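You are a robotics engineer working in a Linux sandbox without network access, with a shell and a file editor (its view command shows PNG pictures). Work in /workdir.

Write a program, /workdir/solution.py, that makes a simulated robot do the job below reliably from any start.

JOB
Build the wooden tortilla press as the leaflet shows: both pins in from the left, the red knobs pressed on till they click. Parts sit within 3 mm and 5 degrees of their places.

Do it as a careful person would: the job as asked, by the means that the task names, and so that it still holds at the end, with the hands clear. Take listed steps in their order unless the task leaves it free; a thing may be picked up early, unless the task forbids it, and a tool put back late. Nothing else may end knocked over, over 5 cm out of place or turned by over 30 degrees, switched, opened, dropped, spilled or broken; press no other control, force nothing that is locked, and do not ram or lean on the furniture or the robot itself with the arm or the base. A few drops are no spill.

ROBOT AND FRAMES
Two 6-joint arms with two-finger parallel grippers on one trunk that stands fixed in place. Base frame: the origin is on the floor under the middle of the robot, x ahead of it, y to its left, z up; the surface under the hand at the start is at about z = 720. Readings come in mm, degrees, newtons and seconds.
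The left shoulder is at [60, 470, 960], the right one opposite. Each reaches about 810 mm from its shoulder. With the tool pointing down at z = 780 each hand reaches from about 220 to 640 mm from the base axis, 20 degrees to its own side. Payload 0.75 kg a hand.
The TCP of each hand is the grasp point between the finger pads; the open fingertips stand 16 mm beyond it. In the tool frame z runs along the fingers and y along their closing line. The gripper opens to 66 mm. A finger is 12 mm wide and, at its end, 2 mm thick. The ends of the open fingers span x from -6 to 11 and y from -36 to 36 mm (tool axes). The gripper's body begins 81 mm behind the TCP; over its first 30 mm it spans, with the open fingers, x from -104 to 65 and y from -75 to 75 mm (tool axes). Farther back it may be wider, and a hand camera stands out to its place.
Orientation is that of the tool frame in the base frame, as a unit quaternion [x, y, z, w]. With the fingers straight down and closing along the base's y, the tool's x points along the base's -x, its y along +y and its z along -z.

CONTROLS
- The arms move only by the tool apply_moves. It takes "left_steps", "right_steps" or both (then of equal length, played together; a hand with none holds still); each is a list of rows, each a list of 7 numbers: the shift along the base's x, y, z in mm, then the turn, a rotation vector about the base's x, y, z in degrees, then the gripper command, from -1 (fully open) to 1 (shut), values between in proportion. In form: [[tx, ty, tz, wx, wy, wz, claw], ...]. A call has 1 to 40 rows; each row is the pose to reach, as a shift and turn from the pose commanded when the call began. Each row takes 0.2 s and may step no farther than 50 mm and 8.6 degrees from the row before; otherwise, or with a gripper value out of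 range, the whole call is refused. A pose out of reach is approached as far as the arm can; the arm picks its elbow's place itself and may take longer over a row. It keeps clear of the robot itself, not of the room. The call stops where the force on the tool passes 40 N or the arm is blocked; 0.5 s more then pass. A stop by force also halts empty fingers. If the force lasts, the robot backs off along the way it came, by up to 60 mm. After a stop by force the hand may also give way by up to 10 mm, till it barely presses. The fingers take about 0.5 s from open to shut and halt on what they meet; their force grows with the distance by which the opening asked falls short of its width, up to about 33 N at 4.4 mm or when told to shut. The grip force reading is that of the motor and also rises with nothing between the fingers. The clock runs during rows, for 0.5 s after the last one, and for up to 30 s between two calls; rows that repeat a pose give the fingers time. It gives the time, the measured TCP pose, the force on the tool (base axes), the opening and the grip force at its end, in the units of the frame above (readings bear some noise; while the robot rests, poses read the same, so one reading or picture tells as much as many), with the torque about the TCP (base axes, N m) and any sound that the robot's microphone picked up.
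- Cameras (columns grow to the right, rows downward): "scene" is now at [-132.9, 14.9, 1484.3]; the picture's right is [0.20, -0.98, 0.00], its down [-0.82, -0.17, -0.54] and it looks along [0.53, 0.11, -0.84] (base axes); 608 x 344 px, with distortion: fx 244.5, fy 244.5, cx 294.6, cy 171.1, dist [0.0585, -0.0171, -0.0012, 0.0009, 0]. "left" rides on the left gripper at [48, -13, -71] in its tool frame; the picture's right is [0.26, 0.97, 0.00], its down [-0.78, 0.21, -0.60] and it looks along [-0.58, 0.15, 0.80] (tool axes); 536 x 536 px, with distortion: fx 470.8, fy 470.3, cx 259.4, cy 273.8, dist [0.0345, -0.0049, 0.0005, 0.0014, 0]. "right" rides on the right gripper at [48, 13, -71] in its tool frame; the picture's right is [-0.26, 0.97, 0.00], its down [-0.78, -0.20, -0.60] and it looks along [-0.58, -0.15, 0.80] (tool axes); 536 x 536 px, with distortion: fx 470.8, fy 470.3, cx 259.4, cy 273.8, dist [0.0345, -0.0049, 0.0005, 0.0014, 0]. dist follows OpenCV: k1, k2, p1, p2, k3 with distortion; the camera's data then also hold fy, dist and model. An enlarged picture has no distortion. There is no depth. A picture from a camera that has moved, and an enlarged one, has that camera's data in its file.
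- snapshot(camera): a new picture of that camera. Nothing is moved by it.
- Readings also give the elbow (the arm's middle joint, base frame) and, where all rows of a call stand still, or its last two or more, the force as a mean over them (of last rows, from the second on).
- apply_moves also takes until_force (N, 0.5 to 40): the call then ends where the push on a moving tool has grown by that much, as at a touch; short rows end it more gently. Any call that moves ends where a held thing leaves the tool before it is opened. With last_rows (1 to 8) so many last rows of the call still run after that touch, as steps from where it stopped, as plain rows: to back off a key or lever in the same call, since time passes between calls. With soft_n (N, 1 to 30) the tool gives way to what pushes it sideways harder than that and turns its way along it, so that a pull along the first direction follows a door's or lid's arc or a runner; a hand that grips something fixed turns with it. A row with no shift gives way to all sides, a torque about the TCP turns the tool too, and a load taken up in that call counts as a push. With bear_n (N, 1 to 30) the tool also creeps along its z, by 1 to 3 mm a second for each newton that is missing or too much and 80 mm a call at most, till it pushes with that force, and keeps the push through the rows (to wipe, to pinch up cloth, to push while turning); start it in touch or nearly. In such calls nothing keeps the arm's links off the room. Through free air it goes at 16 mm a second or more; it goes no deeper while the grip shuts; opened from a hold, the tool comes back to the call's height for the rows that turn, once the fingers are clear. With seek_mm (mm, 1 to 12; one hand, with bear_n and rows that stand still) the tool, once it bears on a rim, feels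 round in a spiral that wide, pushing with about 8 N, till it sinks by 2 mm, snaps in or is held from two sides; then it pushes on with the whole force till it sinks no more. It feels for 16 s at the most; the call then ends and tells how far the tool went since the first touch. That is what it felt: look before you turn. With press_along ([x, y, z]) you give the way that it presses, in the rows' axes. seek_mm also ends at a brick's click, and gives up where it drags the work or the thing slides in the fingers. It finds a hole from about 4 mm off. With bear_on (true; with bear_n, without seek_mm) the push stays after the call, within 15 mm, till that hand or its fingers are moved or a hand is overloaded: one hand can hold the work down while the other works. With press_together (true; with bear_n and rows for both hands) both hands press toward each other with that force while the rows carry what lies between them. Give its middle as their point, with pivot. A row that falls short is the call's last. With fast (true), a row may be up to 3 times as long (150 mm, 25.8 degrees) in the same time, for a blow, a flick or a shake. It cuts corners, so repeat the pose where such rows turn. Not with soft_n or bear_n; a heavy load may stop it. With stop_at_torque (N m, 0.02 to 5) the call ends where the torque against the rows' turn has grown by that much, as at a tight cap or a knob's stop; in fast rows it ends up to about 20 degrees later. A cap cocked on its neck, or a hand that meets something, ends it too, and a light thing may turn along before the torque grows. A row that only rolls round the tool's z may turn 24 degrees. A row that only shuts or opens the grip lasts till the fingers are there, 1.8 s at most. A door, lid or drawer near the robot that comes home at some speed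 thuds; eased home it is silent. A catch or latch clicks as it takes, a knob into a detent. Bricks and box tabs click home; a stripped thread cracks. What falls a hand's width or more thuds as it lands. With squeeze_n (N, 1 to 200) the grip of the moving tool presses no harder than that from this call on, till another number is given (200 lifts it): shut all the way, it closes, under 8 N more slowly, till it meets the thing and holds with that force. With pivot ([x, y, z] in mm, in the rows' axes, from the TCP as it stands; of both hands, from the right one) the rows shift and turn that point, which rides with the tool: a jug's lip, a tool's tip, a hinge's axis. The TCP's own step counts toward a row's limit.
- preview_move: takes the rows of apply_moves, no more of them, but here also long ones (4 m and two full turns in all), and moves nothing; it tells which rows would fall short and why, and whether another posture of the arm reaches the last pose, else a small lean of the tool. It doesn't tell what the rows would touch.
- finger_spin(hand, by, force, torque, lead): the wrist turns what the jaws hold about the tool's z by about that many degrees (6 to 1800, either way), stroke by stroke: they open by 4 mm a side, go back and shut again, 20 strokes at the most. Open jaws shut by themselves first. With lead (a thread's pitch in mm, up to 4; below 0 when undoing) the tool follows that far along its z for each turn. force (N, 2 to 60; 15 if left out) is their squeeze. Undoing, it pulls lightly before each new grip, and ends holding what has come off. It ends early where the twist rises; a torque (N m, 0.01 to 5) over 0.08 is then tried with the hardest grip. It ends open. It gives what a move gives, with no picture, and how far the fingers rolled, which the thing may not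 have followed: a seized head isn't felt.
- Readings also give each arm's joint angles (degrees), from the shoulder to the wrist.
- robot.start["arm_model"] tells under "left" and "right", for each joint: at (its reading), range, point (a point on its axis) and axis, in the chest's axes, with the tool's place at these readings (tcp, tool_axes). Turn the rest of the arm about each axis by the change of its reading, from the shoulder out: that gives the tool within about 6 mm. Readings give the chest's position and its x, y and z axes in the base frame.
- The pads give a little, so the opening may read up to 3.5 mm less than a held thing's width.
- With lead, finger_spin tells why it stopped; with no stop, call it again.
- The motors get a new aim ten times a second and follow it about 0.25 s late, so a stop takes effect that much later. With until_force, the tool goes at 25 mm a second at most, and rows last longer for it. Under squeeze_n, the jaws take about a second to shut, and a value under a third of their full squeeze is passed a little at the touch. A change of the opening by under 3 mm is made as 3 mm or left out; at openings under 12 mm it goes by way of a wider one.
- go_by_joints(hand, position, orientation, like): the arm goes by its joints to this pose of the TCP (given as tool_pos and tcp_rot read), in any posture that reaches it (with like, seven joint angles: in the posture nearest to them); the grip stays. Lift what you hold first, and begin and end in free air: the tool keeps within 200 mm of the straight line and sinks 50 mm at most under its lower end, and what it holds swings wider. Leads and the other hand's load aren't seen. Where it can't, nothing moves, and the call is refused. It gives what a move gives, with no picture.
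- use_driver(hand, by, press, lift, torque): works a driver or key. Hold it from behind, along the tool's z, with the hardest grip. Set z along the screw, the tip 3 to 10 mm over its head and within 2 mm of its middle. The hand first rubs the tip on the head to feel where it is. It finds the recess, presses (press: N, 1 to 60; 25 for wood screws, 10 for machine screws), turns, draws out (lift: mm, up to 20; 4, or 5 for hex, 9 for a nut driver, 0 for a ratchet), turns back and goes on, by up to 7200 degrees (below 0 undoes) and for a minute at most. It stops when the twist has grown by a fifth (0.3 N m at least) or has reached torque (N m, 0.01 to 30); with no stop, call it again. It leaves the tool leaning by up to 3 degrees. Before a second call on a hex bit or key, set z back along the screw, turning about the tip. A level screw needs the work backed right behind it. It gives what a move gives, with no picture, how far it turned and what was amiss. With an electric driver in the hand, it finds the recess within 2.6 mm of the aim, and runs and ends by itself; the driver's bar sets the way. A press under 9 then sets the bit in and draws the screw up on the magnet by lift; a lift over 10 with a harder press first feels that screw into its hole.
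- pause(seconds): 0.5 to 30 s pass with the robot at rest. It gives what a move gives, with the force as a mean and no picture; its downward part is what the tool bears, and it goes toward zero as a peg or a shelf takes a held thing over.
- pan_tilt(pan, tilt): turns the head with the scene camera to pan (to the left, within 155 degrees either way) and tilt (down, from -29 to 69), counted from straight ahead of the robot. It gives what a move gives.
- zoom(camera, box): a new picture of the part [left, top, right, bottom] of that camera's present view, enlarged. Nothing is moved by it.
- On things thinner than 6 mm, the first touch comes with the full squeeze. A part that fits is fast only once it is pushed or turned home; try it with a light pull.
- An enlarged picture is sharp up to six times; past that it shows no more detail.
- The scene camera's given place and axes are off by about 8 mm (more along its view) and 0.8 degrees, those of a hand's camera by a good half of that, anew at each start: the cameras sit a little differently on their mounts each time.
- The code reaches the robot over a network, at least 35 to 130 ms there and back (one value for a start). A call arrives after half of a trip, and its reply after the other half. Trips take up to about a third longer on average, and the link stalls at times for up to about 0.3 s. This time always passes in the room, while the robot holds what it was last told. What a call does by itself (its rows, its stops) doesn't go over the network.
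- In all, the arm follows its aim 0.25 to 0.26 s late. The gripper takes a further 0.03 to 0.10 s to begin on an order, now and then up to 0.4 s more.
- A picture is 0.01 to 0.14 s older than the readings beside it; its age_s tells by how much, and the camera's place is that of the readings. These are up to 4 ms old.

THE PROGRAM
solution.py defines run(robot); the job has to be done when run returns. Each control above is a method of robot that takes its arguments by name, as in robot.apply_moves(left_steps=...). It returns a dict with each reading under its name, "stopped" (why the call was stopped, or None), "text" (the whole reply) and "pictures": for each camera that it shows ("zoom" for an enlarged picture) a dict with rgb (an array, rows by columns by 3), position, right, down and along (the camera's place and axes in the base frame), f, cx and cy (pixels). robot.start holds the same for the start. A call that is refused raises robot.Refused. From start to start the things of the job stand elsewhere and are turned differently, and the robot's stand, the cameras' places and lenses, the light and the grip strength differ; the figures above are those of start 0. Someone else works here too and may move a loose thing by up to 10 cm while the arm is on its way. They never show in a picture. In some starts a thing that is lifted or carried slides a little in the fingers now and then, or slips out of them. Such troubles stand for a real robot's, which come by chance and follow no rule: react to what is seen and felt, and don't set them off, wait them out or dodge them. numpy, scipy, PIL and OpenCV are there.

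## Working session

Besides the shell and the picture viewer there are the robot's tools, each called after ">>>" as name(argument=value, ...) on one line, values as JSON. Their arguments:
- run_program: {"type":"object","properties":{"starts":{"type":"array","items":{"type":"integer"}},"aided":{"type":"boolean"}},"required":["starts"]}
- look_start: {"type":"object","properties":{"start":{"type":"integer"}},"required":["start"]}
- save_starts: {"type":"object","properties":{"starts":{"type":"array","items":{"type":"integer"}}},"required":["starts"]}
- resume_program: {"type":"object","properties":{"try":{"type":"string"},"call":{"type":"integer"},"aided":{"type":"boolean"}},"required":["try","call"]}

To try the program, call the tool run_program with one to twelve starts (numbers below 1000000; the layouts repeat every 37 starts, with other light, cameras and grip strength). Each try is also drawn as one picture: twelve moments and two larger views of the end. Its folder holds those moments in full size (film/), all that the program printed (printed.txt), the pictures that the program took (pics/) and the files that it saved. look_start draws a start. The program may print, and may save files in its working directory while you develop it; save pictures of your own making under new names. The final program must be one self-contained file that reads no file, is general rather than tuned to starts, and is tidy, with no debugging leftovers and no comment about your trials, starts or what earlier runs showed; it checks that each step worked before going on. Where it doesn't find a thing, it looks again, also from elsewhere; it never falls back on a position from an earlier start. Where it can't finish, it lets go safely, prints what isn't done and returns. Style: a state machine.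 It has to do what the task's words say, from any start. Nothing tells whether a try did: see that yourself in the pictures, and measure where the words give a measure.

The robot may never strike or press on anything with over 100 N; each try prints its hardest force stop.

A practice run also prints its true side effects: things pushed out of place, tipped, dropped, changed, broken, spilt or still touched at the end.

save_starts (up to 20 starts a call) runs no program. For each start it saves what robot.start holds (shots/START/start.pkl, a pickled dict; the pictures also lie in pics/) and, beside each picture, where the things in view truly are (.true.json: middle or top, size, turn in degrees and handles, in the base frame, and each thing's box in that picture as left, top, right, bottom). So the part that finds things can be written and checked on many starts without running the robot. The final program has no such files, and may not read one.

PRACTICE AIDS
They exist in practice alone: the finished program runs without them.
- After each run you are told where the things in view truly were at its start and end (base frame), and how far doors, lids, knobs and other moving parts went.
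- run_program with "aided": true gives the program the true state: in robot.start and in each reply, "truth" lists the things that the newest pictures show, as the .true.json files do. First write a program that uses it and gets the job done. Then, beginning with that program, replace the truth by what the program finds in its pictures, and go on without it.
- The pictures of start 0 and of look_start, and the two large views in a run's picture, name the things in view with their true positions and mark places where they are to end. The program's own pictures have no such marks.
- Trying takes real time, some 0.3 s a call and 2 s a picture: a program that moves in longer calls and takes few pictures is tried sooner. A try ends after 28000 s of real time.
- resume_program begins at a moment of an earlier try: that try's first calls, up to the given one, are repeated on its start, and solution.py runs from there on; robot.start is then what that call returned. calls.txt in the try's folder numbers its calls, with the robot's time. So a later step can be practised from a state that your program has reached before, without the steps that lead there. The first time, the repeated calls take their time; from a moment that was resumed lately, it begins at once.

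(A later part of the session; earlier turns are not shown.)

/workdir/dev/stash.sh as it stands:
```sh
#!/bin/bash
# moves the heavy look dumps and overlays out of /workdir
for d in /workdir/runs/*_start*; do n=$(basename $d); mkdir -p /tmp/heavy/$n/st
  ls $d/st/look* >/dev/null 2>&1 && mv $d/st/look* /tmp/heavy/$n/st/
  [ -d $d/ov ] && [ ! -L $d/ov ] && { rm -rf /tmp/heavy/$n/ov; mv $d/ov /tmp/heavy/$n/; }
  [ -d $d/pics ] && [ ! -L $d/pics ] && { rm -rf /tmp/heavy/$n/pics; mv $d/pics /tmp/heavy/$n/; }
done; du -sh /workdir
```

View /workdir/runs/036_start20/film.png

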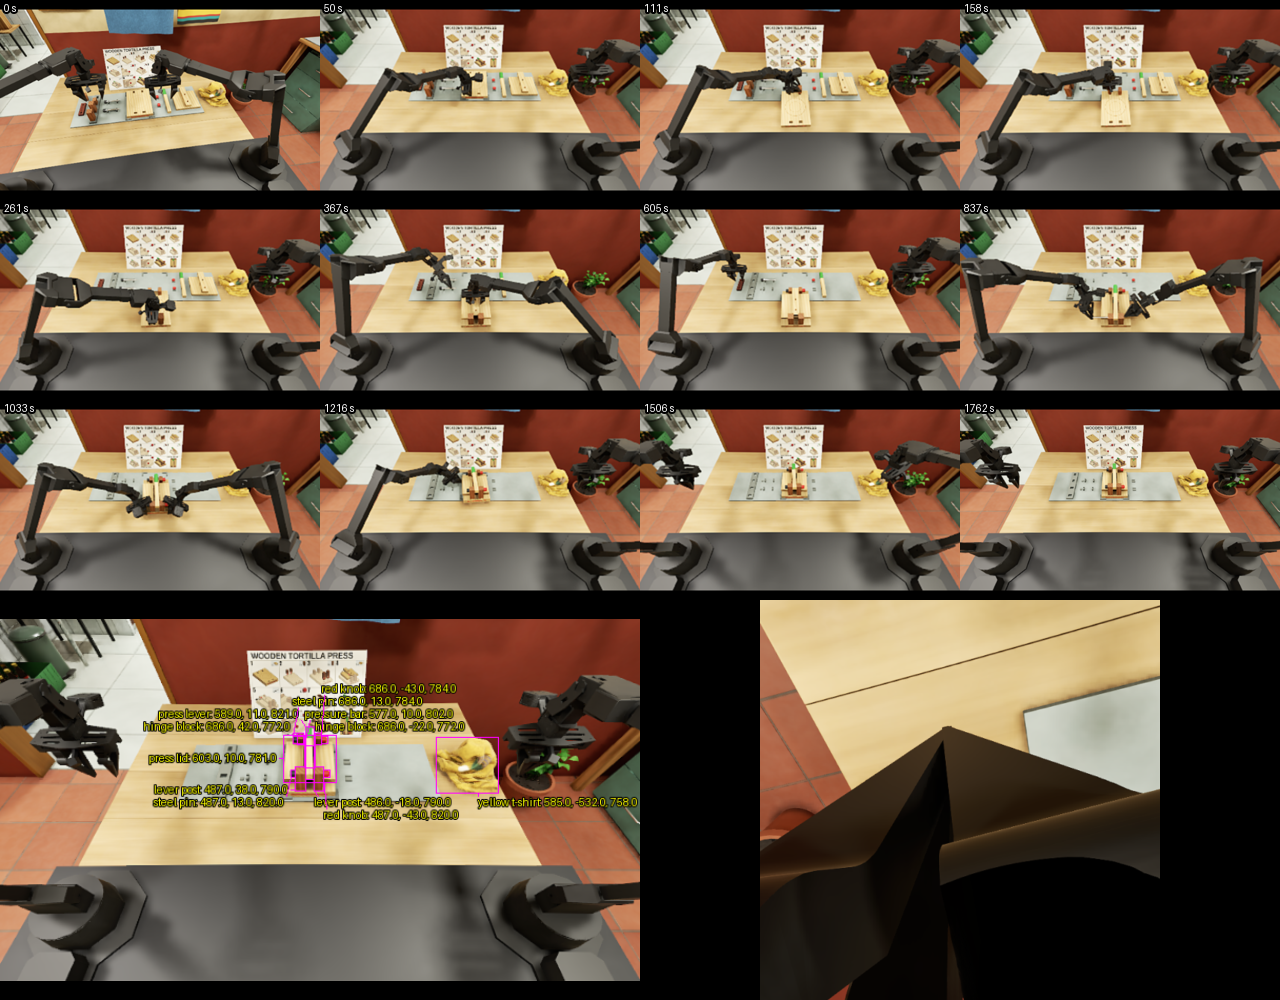

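```bash
cd /workdir; dev/stash.sh; cat src/d_search.py; for n in 120 125 130 135 140; do echo $n $(cat src/[a-y]_*.py | awk -v n=$n 'length>n' | wc -l); done; python3 -c "import black" ; python3 -c "import pyflakes"; python3 -c "import yapf"; python3 -c "import autopep8"; grep -n -i "start\b\|trial\|run \|earlier" src/[a-y]_*.py | grep -v "def \|arm\.\|start\[" | head -20
```

```text
470M	/workdir

# ------------------------------------------------------------------------------------------------ searching for a thing

def grid(low, high, step):
    lines = [np.linspace(a, b, int(round((b - a) / step)) + 1) for a, b in zip(low, high)]
    return np.stack(np.meshgrid(*lines, indexing="ij"), axis=-1).reshape(-1, len(low))


PATCHES = {
    "block": {"brown": grid((-12, -7, 4), (12, 7, 40), 12)},
    "post": {"brown": grid((-12, -11, 4), (12, 11, 76), 18)},
    "bar": {"maroon": grid((-47, -11, 0), (47, 11, 0), 11)},
    "lid": {"pale": grid((-88, -76, 12), (58, 76, 12), 36)},
    "lever": {"pale": grid((-108, -6, 0), (40, 6, 0), 12), "green": grid((56, -6, 0), (108, 6, 0), 12)},
    "base": {"pale": grid((-110, -75, -4), (110, 75, -4), 40), "red": grid((-120, -52, -13.6), (-120, 52, -13.6), 13)},
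    "pin": {"dark": grid((-5, 3, -5), (5, 11, 5), 5)},
    "knob": {"red": grid((-5, -15, -5), (5, -4, 5), 5)},
    "finger": {"black": grid((-1, 3, -20), (7, 3, 10), 5)}}


class Search:
    """Rates guesses at a body's pose by the edges and colours in some views; what others hide counts for nothing."""

    CELL = 4

    def __init__(self, belief, views, without, coarse):
        self.views, self.coarse = views, coarse
        self.depths = {view: self.depth_map(belief, view, without) for view in views}

    def depth_map(self, belief, view, without):
        columns, rows = (np.arange(self.CELL / 2, size + self.CELL, self.CELL) for size in view.size)
        pixels = np.stack(np.meshgrid(columns, rows), axis=-1)
        rays = unit(np.c_[(pixels.reshape(-1, 2) - view.centre) / view.focus, np.ones(len(rows) * len(columns))])
        depth = np.full(len(rays), np.inf)
        for body in belief.solids(without):
            if body.kind != "board":
                camera = inv(body.pose) @ view.pose
                depth = np.minimum(depth, SHAPES[body.kind].cast(camera[:3, 3], rays @ camera[:3, :3].T))
        return cv2.erode(depth.reshape(len(rows), len(columns)).astype(np.float32), np.ones((2, 2)))

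    def shows(self, view, points):
        pixels = view.project(points)
        column, row = np.moveaxis((pixels.clip(0, view.size - 1) / self.CELL).astype(int), -1, 0)
        return pixels, view.inside(pixels) & (length(points - view.pose[:3, 3]) < self.depths[view][row, column] + 8)

    def tinted(self, kind, points):
        """Which points could lie inside a thing of this kind, by their colour in the views that show them."""
        support, doubt = np.zeros(len(points)), np.zeros(len(points))
        for view in self.views:
            pixels, shown = self.shows(view, points)
            match = np.max([view.colours(pixels + aside, colour) for colour in PATCHES[kind] for aside in grid((-4, -4), (4, 4), 4)], axis=0)
            support, doubt = support + shown * match, doubt + shown * (1 - match)
        return (support > 0.5) & (doubt < 0.5 * support)

    def rate(self, kind, T, shifts):
        """For the pose T moved by each shift: the evidence for it, and how many views' worth of it is in sight."""
        shape, merit, seen = SHAPES[kind], np.zeros(len(shifts)), np.zeros(len(shifts))
        cells = np.floor((shifts - shifts.min(axis=0)) / 60)
        for cell in np.unique(cells, axis=0):
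            group = np.flatnonzero((cells == cell).all(axis=1))
            middle = shifts[group].mean(axis=0)
            here, aside = shifted(T, middle), (shifts[group] - middle)[:, None]
            for view in self.views:
                eye = carry(inv(here), view.pose[:3, 3])
                points, chosen = shape.contour(eye)
                chosen = np.flatnonzero(chosen)
                chosen = chosen[::max(1, len(chosen) // 90)]
                chosen = chosen[~shape.hides(eye, points[chosen])]
                if not len(chosen):
                    continue
                points = carry(here, points[chosen])
                normals = view.normals(points, shape.tangents[chosen] @ here[:3, :3].T)
                pixels, shown = self.shows(view, points + aside)
                outline = view.outlines(pixels, normals, 1.5 / (self.coarse * view.scale(points.mean(axis=0))))
                merit[group] += np.mean(shown * (outline - 0.25), axis=1)
                seen[group] += shown.mean(axis=1)
                for colour, patch in PATCHES[kind].items():
                    pixels, shown = self.shows(view, carry(here, patch) + aside)
                    merit[group] += np.mean(shown * (view.colours(pixels, colour) - 0.7), axis=1) / len(PATCHES[kind])
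        return merit, seen

    def weigh(self, body, share):
        """The same for a fitted body, with the share of its edges that the fit has found."""
        merit, seen = (value[0] for value in self.rate(body.kind, body.pose, np.zeros((1, 3))))
        return merit + (share - 0.6) * seen, seen

120 119
125 64
130 27
135 15
140 5
src/c_vision.py:303:        start = pixels if motion is None else view.project(carry(motion, points))
src/c_vision.py:304:        offsets, trust = view.edges(start, normals, shape.ridges[chosen], reach)
src/c_vision.py:310:        pull = slopes.T @ (weights * (offsets + np.sum((start - pixels) * normals, axis=1)))
src/e_robot.py:84:        self.aim, self.opening, self.held, self.grasp = reported_pose(start, name), WIDE_OPEN, None, None
src/e_robot.py:88:        self.read(start)
src/e_robot.py:159:        probes = [forward(self.side, start + share * (goal - start)) for share in np.linspace(0, 1, 7)]
src/e_robot.py:163:        return [start + (share - np.sin(2 * np.pi * share) / (9 * np.pi)) * (goal - start) for share in shares]
src/e_robot.py:237:        self.arms = [Arm(name, self.belief, robot.start) for name in SIDES]
src/h_job.py:414:            lifted = shifted(poses[0], start + (carry(poses[0], FINGERTIP) - start) * Z + X - carry(poses[0], FINGERTIP))
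src/h_job.py:416:                spot = startTraceback (most recent call last):
  File "<string>", line 1, in <module>
    import black
ModuleNotFoundError: No module named 'black'
Traceback (most recent call last):
  File "<string>", line 1, in <module>
    import pyflakes
ModuleNotFoundError: No module named 'pyflakes'
Traceback (most recent call last):
  File "<string>", line 1, in <module>
    import yapf
ModuleNotFoundError: No module named 'yapf'
Traceback (most recent call last):
  File "<string>", line 1, in <module>
    import autopep8
ModuleNotFoundError: No module named 'autopep8'
```

```bash
cd /workdir/src; awk 'length>120 {print FILENAME":"FNR": "$0}' [a-y]_*.py
```

```text
a_geometry.py:134:     rise = (np.arcsin(wrist[2] / span) + np.arccos((UPPER_ARM**2 + span**2 - FOREARM**2) / (2 * UPPER_ARM * span))) / DEGREE
b_shapes.py:54:             self.rows.append([*np.add(centre, radius * out), *np.cross(normal, out), *normal, *(out if rim else normal), 0, ridge])
b_shapes.py:96:         return self.points + offset * self.radii[:, None], ~self.outward.any(axis=1) | (np.maximum(facing1, facing2) > 0.1)
b_shapes.py:108:                 hidden[near] |= np.where(rate > 0, cross, 1).min(axis=1).clip(max=1) > np.where(rate < 0, cross, 0).max(axis=1).clip(min=0)
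b_shapes.py:189:     shape = Shape(3.0).box((-115, -12, -12), (49.3, 12, 12), 1.9).box((49.3, -12, -12), (115, 12, 12), 5.0, without=[-X])
c_vision.py:6:     T[:3, :3] = Rotation.from_matrix(np.array([picture[key] for key in ("right", "down", "along")], float).T).as_matrix()
c_vision.py:54:             profile = profile + cv2.remap(self.tone, at.astype(np.float32), None, cv2.INTER_LINEAR, borderMode=cv2.BORDER_REPLICATE) / 3
c_vision.py:56:         strength[ridges] = (profile[ridges, 6:] + profile[ridges, :-6] - 2 * profile[ridges, 3:-3]).mean(axis=2).clip(min=0)
c_vision.py:62:         offsets = steps[best] + np.clip(0.25 * (before - after) / np.minimum(before - 2 * here + after, -1e-9), -0.5, 0.5)
c_vision.py:70:             tone = cv2.GaussianBlur(cv2.resize(self.tone, None, fx=shrink, fy=shrink, interpolation=cv2.INTER_AREA), (0, 0), 1.0)
c_vision.py:74:                 cv2.GaussianBlur(((xx * np.cos(a) ** 2 + xy * np.sin(2 * a) + yy * np.sin(a) ** 2) / (xx + yy + 1e-4)) ** 4, (0, 0), 1.0)
c_vision.py:84:             hue, saturation, value = cv2.split(cv2.cvtColor(cv2.GaussianBlur(self.rgb.astype(np.float32) / 255, (0, 0), 1.0), cv2.COLOR_RGB2HSV))
c_vision.py:88:                 "maroon": lambda: band(hue, -10, 18.5, 4) * band(saturation, 0.33, 2, 0.1) * band(value, 0.06, 0.8, 0.06),
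c_vision.py:92:                 "dark": lambda: band(value / np.percentile(value, 75), -1, 0.66, 0.12) * band(saturation, -1, 0.55, 0.1),
c_vision.py:98:         """The small rigid motion, within the covariance `doubt` about their middle, that lays the samples best on edges."""
c_vision.py:108:                 pixels = self.project(points + guesses[part, None, :3] + np.cross(guesses[part, None, 3:] * DEGREE, points - middle))
c_vision.py:112:             guesses = np.vstack([best, best.repeat(40, axis=0) + random.multivariate_normal(np.zeros(6), (near + near.T) / 2, 40 * len(best))])
c_vision.py:218:         root = np.diag(deviations) if frame is None else np.linalg.solve(twist_map(body.pose), twist_map(frame) * deviations)
c_vision.py:269:             chosen = np.flatnonzero(chosen & view.inside(view.project(points)) & (carry(inv(view.pose), points)[:, 2] > 30))
c_vision.py:275:         shown = {body: chosen if body.kind == "finger" else chosen[~hidden[body]] for body, (chosen, _) in facing.items()}
c_vision.py:296:             motions.update(dict.fromkeys(group, view.align(points, normals, scope**2 * doubt + np.diag(spread(0.6, 0.2) ** 2))))
c_vision.py:307:         weights = trust / (1 + (offsets / max(reach / 3, noise)) ** 2) ** 2 * min(1.0, shape.step * scale / 4) / noise**2
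d_search.py:51:             match = np.max([view.colours(pixels + aside, colour) for colour in PATCHES[kind] for aside in grid((-4, -4), (4, 4), 4)], axis=0)
e_robot.py:16:         self.margins = np.concatenate([np.full(len(SHAPES[kind].skin), MARGINS.get(kind, 0), np.float32) for kind, _ in pieces])
e_robot.py:137:         return np.sum(np.clip([(66 - q[2]) / 15, (40 - q[4]) / 15, *(25 - margins) / 12], 0, None) ** 2) + (q[3] / 120) ** 2 + (q[5] / 150) ** 2
e_robot.py:183:         """A path that takes the nose round its present place, across `way`, in a spiral that widens and narrows again."""
e_robot.py:186:         return [self.q + np.r_[steer @ carry(pose(turn=way * 36 * k), across) * radius * min(k / 14, 1, (30 - k) / 5), 0, 0, 0]
e_robot.py:196:         middle, half = self.lead.mean(axis=1) + torques / self.STIFFNESS, share * (self.lead[:, 1] - self.lead[:, 0]) / 2
e_robot.py:208:         self.lead_doubt += np.array([0.06, 0.6, 0.4, 0.08, 0.15, 0.05])[:, None, None] ** 2 * min(share, 1) * [[1, 0.5], [0.5, 1]]
e_robot.py:215:             surprise, most = self.command[joint] - self.q[joint] - self.lead[joint, way], (0.5, 1.5, 1.0, 1.2, 1.2, 1.2)[joint]
e_robot.py:239:         self.lenses = {name: {key: picture[key] for key in ("f", "cx", "cy", "dist")} | {"size": picture["rgb"].shape[1::-1]}
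e_robot.py:257:                 self.call("go_by_joints", hand=arm.name, position=arm.aim[:3, 3].tolist(), like=np.insert(q, 2, 0).tolist(),
e_robot.py:268:             parts = 1 + int(max(max(distance / 48, angle / 8.3) for distance, angle in (apart(last[arm], goal[arm]) for arm in plans)))
e_robot.py:273:             reply = self.call("apply_moves", **{arm.name + "_steps": arm.rows(rows[arm][first:first + 40]) for arm in plans})
e_robot.py:280:         """Moves arms along their paths of joint angles. `pushes` gives nose, force and lead for those that are in touch."""
e_robot.py:282:         done = self.send({arm: (poses := arm.commands(path, *pushes.get(arm, ()))) + poses[-1:] for arm, path in paths.items()})
e_robot.py:299:         """Brings a point of the tool to its place at the pose T; errors along `way` count less. If not free, it may be in touch."""
e_robot.py:305:             if length(miss - 0.7 * (miss @ way) * way) < tolerance * (1 + turn / 8) and np.all(path[-1][3:] == arm.q[3:]):
e_robot.py:313:         The force added rises from `first` to `most` newtons as needed; an arm that has arrived relaxes, lest it creep on.
e_robot.py:318:             done = self.move({arm: arm.correction(T, nose, 1.5) if arm in behind else [arm.q] for arm, (T, nose, _) in goals.items()},
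e_robot.py:319:                              {arm: (nose, forces[arm] * way * (arm in behind)) for arm, (_, nose, way) in goals.items()})
e_robot.py:332:         return Cluster([*((body.kind, body.pose) for body in self.belief.solids([but]) if not any(map(body.rides_on, without))), *more])
e_robot.py:340:             stops = [ends[0], *(self.raised(arm, q, T, lift) for q, T, lift in zip(ends, poses, lifts) if lift), ends[1]]
e_robot.py:407:         """Updates the belief with the views, and gives the share of its edges that each body showed, with all that ride on it.
e_robot.py:416:                 counts = np.array([result for (_, other), result in found.items() if other.rides_on(body)]).reshape(-1, 2)
e_robot.py:431:             merit = sum(search.rate("finger", finger.pose, shifts)[0] for finger in arm.fingers) - (length(shifts) / 40) ** 2
e_robot.py:442:         """A free and easy tool pose from which the camera has a point in the clear part of its view, about along `sight`.
f_bench.py:2: # ------------------------------------------------------------------------------------------------ the things on the table
f_bench.py:9: SYMMETRIES = {"block": turns_about(Z, 2), "post": turns_about(Z, 2), "lid": [pose()], "lever": turns_about(X, 2), "base": [pose()],
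f_bench.py:10:               "bar": [A @ B for A in turns_about(Z, 2) for B in turns_about(X, 2)], "pin": turns_about(Y, 24), "knob": turns_about(Y, 24)}
f_bench.py:21:     return [pose(turn=heading * Z) @ T for heading in np.linspace(0, period, int(np.ceil(period / step)), endpoint=False)]
f_bench.py:47:     It rides on the near brackets with its far edge on the board, and tips on the way till its near edge is on the table.
f_bench.py:56: TRACK = (-185, -150, -112, -90, -70, -55, -46, -39, -32, -25, -18, -11, -5, -1.5, -0.5, 0.5)  # the base's stops on its way back
f_bench.py:66:         self.board = belief.add(Body("board", rig.room, pose((560, 0, TABLE_Z + BOARD_THICKNESS))), spread((45, 45, 3), (0.2, 0.2, 2)))
f_bench.py:67:         self.base = belief.add(Body("base", self.board, pose(BASE_THICKNESS * Z)), spread((0.8, 0.8, 0.1), (0.05, 0.05, 0.4)))
f_bench.py:93:         """The side to which the base is turned, and how far its leading and its trailing far corner are between the brackets."""
f_bench.py:98:         """The next stage of the base's way home: how far along the board, and where its near and far end are to be sideways.
f_bench.py:100:         The far brackets leave a millimetre of play. So the base comes up askew and one corner goes in with room to spare.
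f_bench.py:113:         """The end of the base (0 near, 1 far) that has to go sideways before the base can slide on, and to where; or None."""
f_bench.py:117:             return (0, 0.0) if abs(near) > slack + np.interp(self.along, (-25, -5, -1.5, 0), (14, 2.2, 1.3, 0.3)) else None
f_bench.py:126:         """Fits all that is known, and the fingers that stand apart, to the views. Gives the share of each body's edges found."""
f_bench.py:127:         return self.rig.look(views, self.things + [finger for arm in self.rig.arms if arm.gap > 15 for finger in arm.fingers])
f_bench.py:130:         """The points over these spots on which a thing could rest: the level ones, and those on the press, with its tilt."""
f_bench.py:145:         for (spots, tilt), up in itertools.product(self.floors(grid(centre[:2] - radius, centre[:2] + radius, step)), UPWARD[kind]):
f_bench.py:158:         return any(SHAPES[other.kind].gap(carry(inv(other.pose), core)) < 0 for other in self.things if other not in (self.board, body))
f_bench.py:161:         """How well the views bear out a body's pose, for each view's worth of it that they show, counting at least `sight`."""
f_bench.py:166:         """Tries guesses (pose, deviations, their frame) and keeps the best one whose merit for each view is at least `least`."""
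f_bench.py:173:             if merit > max(best[0], least * seen) and seen > 0.3 and not (parent is self.board and self.overlaps(body, body.pose)):
f_bench.py:198:         flat, leaning = spread((coarse, coarse, 0.6 * tilt), (tilt, tilt, 6)), spread((2 * coarse, 2 * coarse, 8), (12, 12, 9))
f_bench.py:199:         return any(self.choose(part, views, [(T, deviations, pose(carry(T, shape.middle))) for T in poses[:count]], self.board, least)
f_bench.py:215:         """Fits the base from guesses (pose, deviations). Gives the shares of the best fit if it shows enough of its edges."""
f_bench.py:230:                   or self.fit_base(views, [(T, spread((4, 4, 2), (1, 2.5, 2))) for T in self.base_guesses(views)[:4]], 0.72))
f_bench.py:236:         """Searches the views for a better pose of a part that may have slid or swung in the fingers. Tells whether it is seen."""
f_bench.py:243:         pinched = [T for _, T in sorted(found, key=lambda guess: -guess[0]) if SHAPES[part.kind].gap((inv(T) @ pads)[None, :3, 3]) < 8]
f_bench.py:244:         guesses = [(T, spread((2.5, 0.4, 2.5), (0.8, 3.5, 0.8)), pads) for T in [part.pose, *distinct(part.kind, pinched, 7, 10)[:3]]]
f_bench.py:246:         return self.choose(part, views, guesses, arm.tool, max(0.3, present + 0.08)) or present > 0.3 or shares.get(part, 0) > 0.5
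g_grasps.py:6: GRIPS = {"block": [(X, 32, (0, 0, 28), 0), (Y, 22, (0, 0, 28), 0.5), (Z, 58, (0, 0, 15), 3), (X, 32, (0, 0, 8), 6), (Y, 22, (0, 0, 8), 6)],
g_grasps.py:15: SKEWS = [(0, 0, 0), *((sign * yaw, sign * tilt, cost) for yaw, tilt, cost in ((15, 0, 2.5), (30, 0, 6), (0, 10, 4)) for sign in (1, -1))]
g_grasps.py:17: ANGLES = [*((angle, 0) for angle in range(0, 360, 15)), *((angle + more, 3) for angle in range(45, 360, 90) for more in (-6, 6))]
g_grasps.py:19: # The tool's rotations for a push with the fingertips, and those that set the flat of a finger upright and facing a side.
g_grasps.py:20: POKES = [pointing(*angles) for angles in itertools.product(range(0, 360, 15), (10, 14, 18, 24, 32, 45, 58), range(0, 360, 15))]
g_grasps.py:21: FLATS = {side: [turned(-lean * Y, -23 * side * X) @ pointing(0, 0, roll) for lean in range(0, 50, 5) for roll in (0, 180)]
g_grasps.py:41:             found += [Grasp(T @ pose(depth * Z - FINGERTIP), width, cost + extra + (11 - depth) / 5, family) for depth in (11, 8, 5.5, 3.5, 1.5)]
g_grasps.py:46:     """How far the tool, at the pose T in a part's axes, has to draw back for the fingers to be well clear of the part."""
g_grasps.py:81:         """The best way to have the part at the pose T, or at one that looks the same, and to carry it by the offsets."""
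g_grasps.py:122:         """Poses in which the part could wait for another grasp, where it came from or on the table, and how poor each is."""
g_grasps.py:144:             efforts = [min(self.effort(group[0].arm, V @ group[0].grasp.pose, LIFTS) for V in variants) for group in groups]
g_grasps.py:145:             return sorted(((group[0].price + effort, group) for group, effort in zip(groups, efforts)), key=lambda leg: leg[0])
g_grasps.py:169:     """A tool pose in which the shut fingers touch a body near a point, ready to push along `way` and to go on by `ahead`."""
g_grasps.py:184:         room = min([clutter.clearance(hand, T), *(fixed.clearance(hand, shifted(T, ahead * k / 5)) for k in range(1, 6) if ahead.any())])
h_job.py:38: MEETINGS = {"block": BLOCK_HOLE, "post": POST_HOLE, "lid": np.array([-25.0, 0, 38]), "lever": LEVER_HOLE, "pin": -PIN_LENGTH * Y}
h_job.py:66: # Where on the table, in the board's axes, a missing part is searched for, and how far forward and inward the camera looks.
h_job.py:98:         # For each state: its work, the state to go on with after trouble, and the one to go on with when it is given up.
h_job.py:114:             if self.attempts[key] > ATTEMPTS * {State.NEXT_STEP: 3, State.RETURN_BASE: 3, State.TRUE_UP: 2}.get(self.state, 1):
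h_job.py:127:         """Looks at a spot with the head and with the hands. Gives the views and the share of each body's edges found."""
h_job.py:140:         """Looks at a spot of the press, which may have been moved by some millimetres, or by more if the views do not fit."""
h_job.py:161:             if step.kind != "pin" and step not in pinned | self.clicked and self.bench.merit(part, views, shares, 1) < -0.1:
h_job.py:208:             part.known = part.known or self.bench.find_in_stock(part, views) or self.bench.find(part, views, centre, radius)
h_job.py:217:                 distance, angle = mismatch(part.kind, before, part.pose) if self.bench.find_again(part, views) else (np.inf, 0)
h_job.py:224:         A part that has gone missing is searched for where it was, so that no hand runs into it; if the step needs it, all over.
h_job.py:229:             if not part.known and part in parts and mismatch(part.kind, part.pose, seat)[0] < length(mating.gates[0]) + 30:
h_job.py:231:                 guesses = [(seat @ pose(-depth * mating.way), spread(3, 3), seat) for depth in range(0, int(length(mating.gates[-1])), 8)]
h_job.py:250:             offset += (carry(self.placed[guide].local, MEETINGS[guide.kind]) - MEETINGS[guide.kind] - guide.place) / len(guides)
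h_job.py:273:         """Where the hand needs room to hold the step's part: at its seat, but a pin's head meets a leaning upright sooner."""
h_job.py:305:         """Lets go of a part and draws back. Unless its place has been noted for sure, it is looked for where it was let go."""
h_job.py:411:             poses.append(pose(np.r_[spot[:2], height], np.interp(along, (-112, 0), (1.5, 3)) * Y) @ shifted(grasp, -wall))
h_job.py:414:             lifted = shifted(poses[0], start + (carry(poses[0], FINGERTIP) - start) * Z + X - carry(poses[0], FINGERTIP))
h_job.py:514:         self.belief.put(part, arm.tool, arm.pose @ inv(grasp), spread((1.8, 0.3, 1.8), (0.7, 2.5, 0.7)), arm.pose @ pose(8 * Z))
h_job.py:596:         """Dips one lower edge of the held part between the uprights, leans on the one beside it, and sinks as it rolls level."""
h_job.py:647:             rig.settle(arm, shifted(arm.pose, -self.base.pose[:3, :3] @ (offset[0, 3], aside, 0)), tolerance=0.4, free=False)
h_job.py:702:                             {right: (nose, force * way, np.interp(force, (10, 26), (1, 0))), left: (FINGERTIP, -force * way, 0)})
h_job.py:718:         """The push on its knob may have taken a pin to the end of its play. The left fingers push it back to the middle."""
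h_job.py:747:         """Slides the base home with two fingertips on its near face, and nudges it sideways where a bracket is in its way.
h_job.py:749:         Each nudge leaves more slack for the next decision, and each push that stalls leaves less, so neither goes on for ever.
h_job.py:792:         `touches` keeps how far each fingertip has ever come in the base's axes; one that is short of that has lost touch.
h_job.py:824:         """Has a fresh look at the press with the hands clear, starting each part from its place. Gives the shares found."""
h_job.py:835:         """The parts have play sideways: brings the pins, the lid with the bar, and the lever over the middle of the base.
h_job.py:863:         """The lid is as wide as the base. The flat of a finger pushes it back from one side, till it meets the base as well."""
h_job.py:894:             distance, angle = mismatch(step.kind, part.pose, place) if part and shares.get(part, 1) > 0.5 else (np.inf, np.inf)
```

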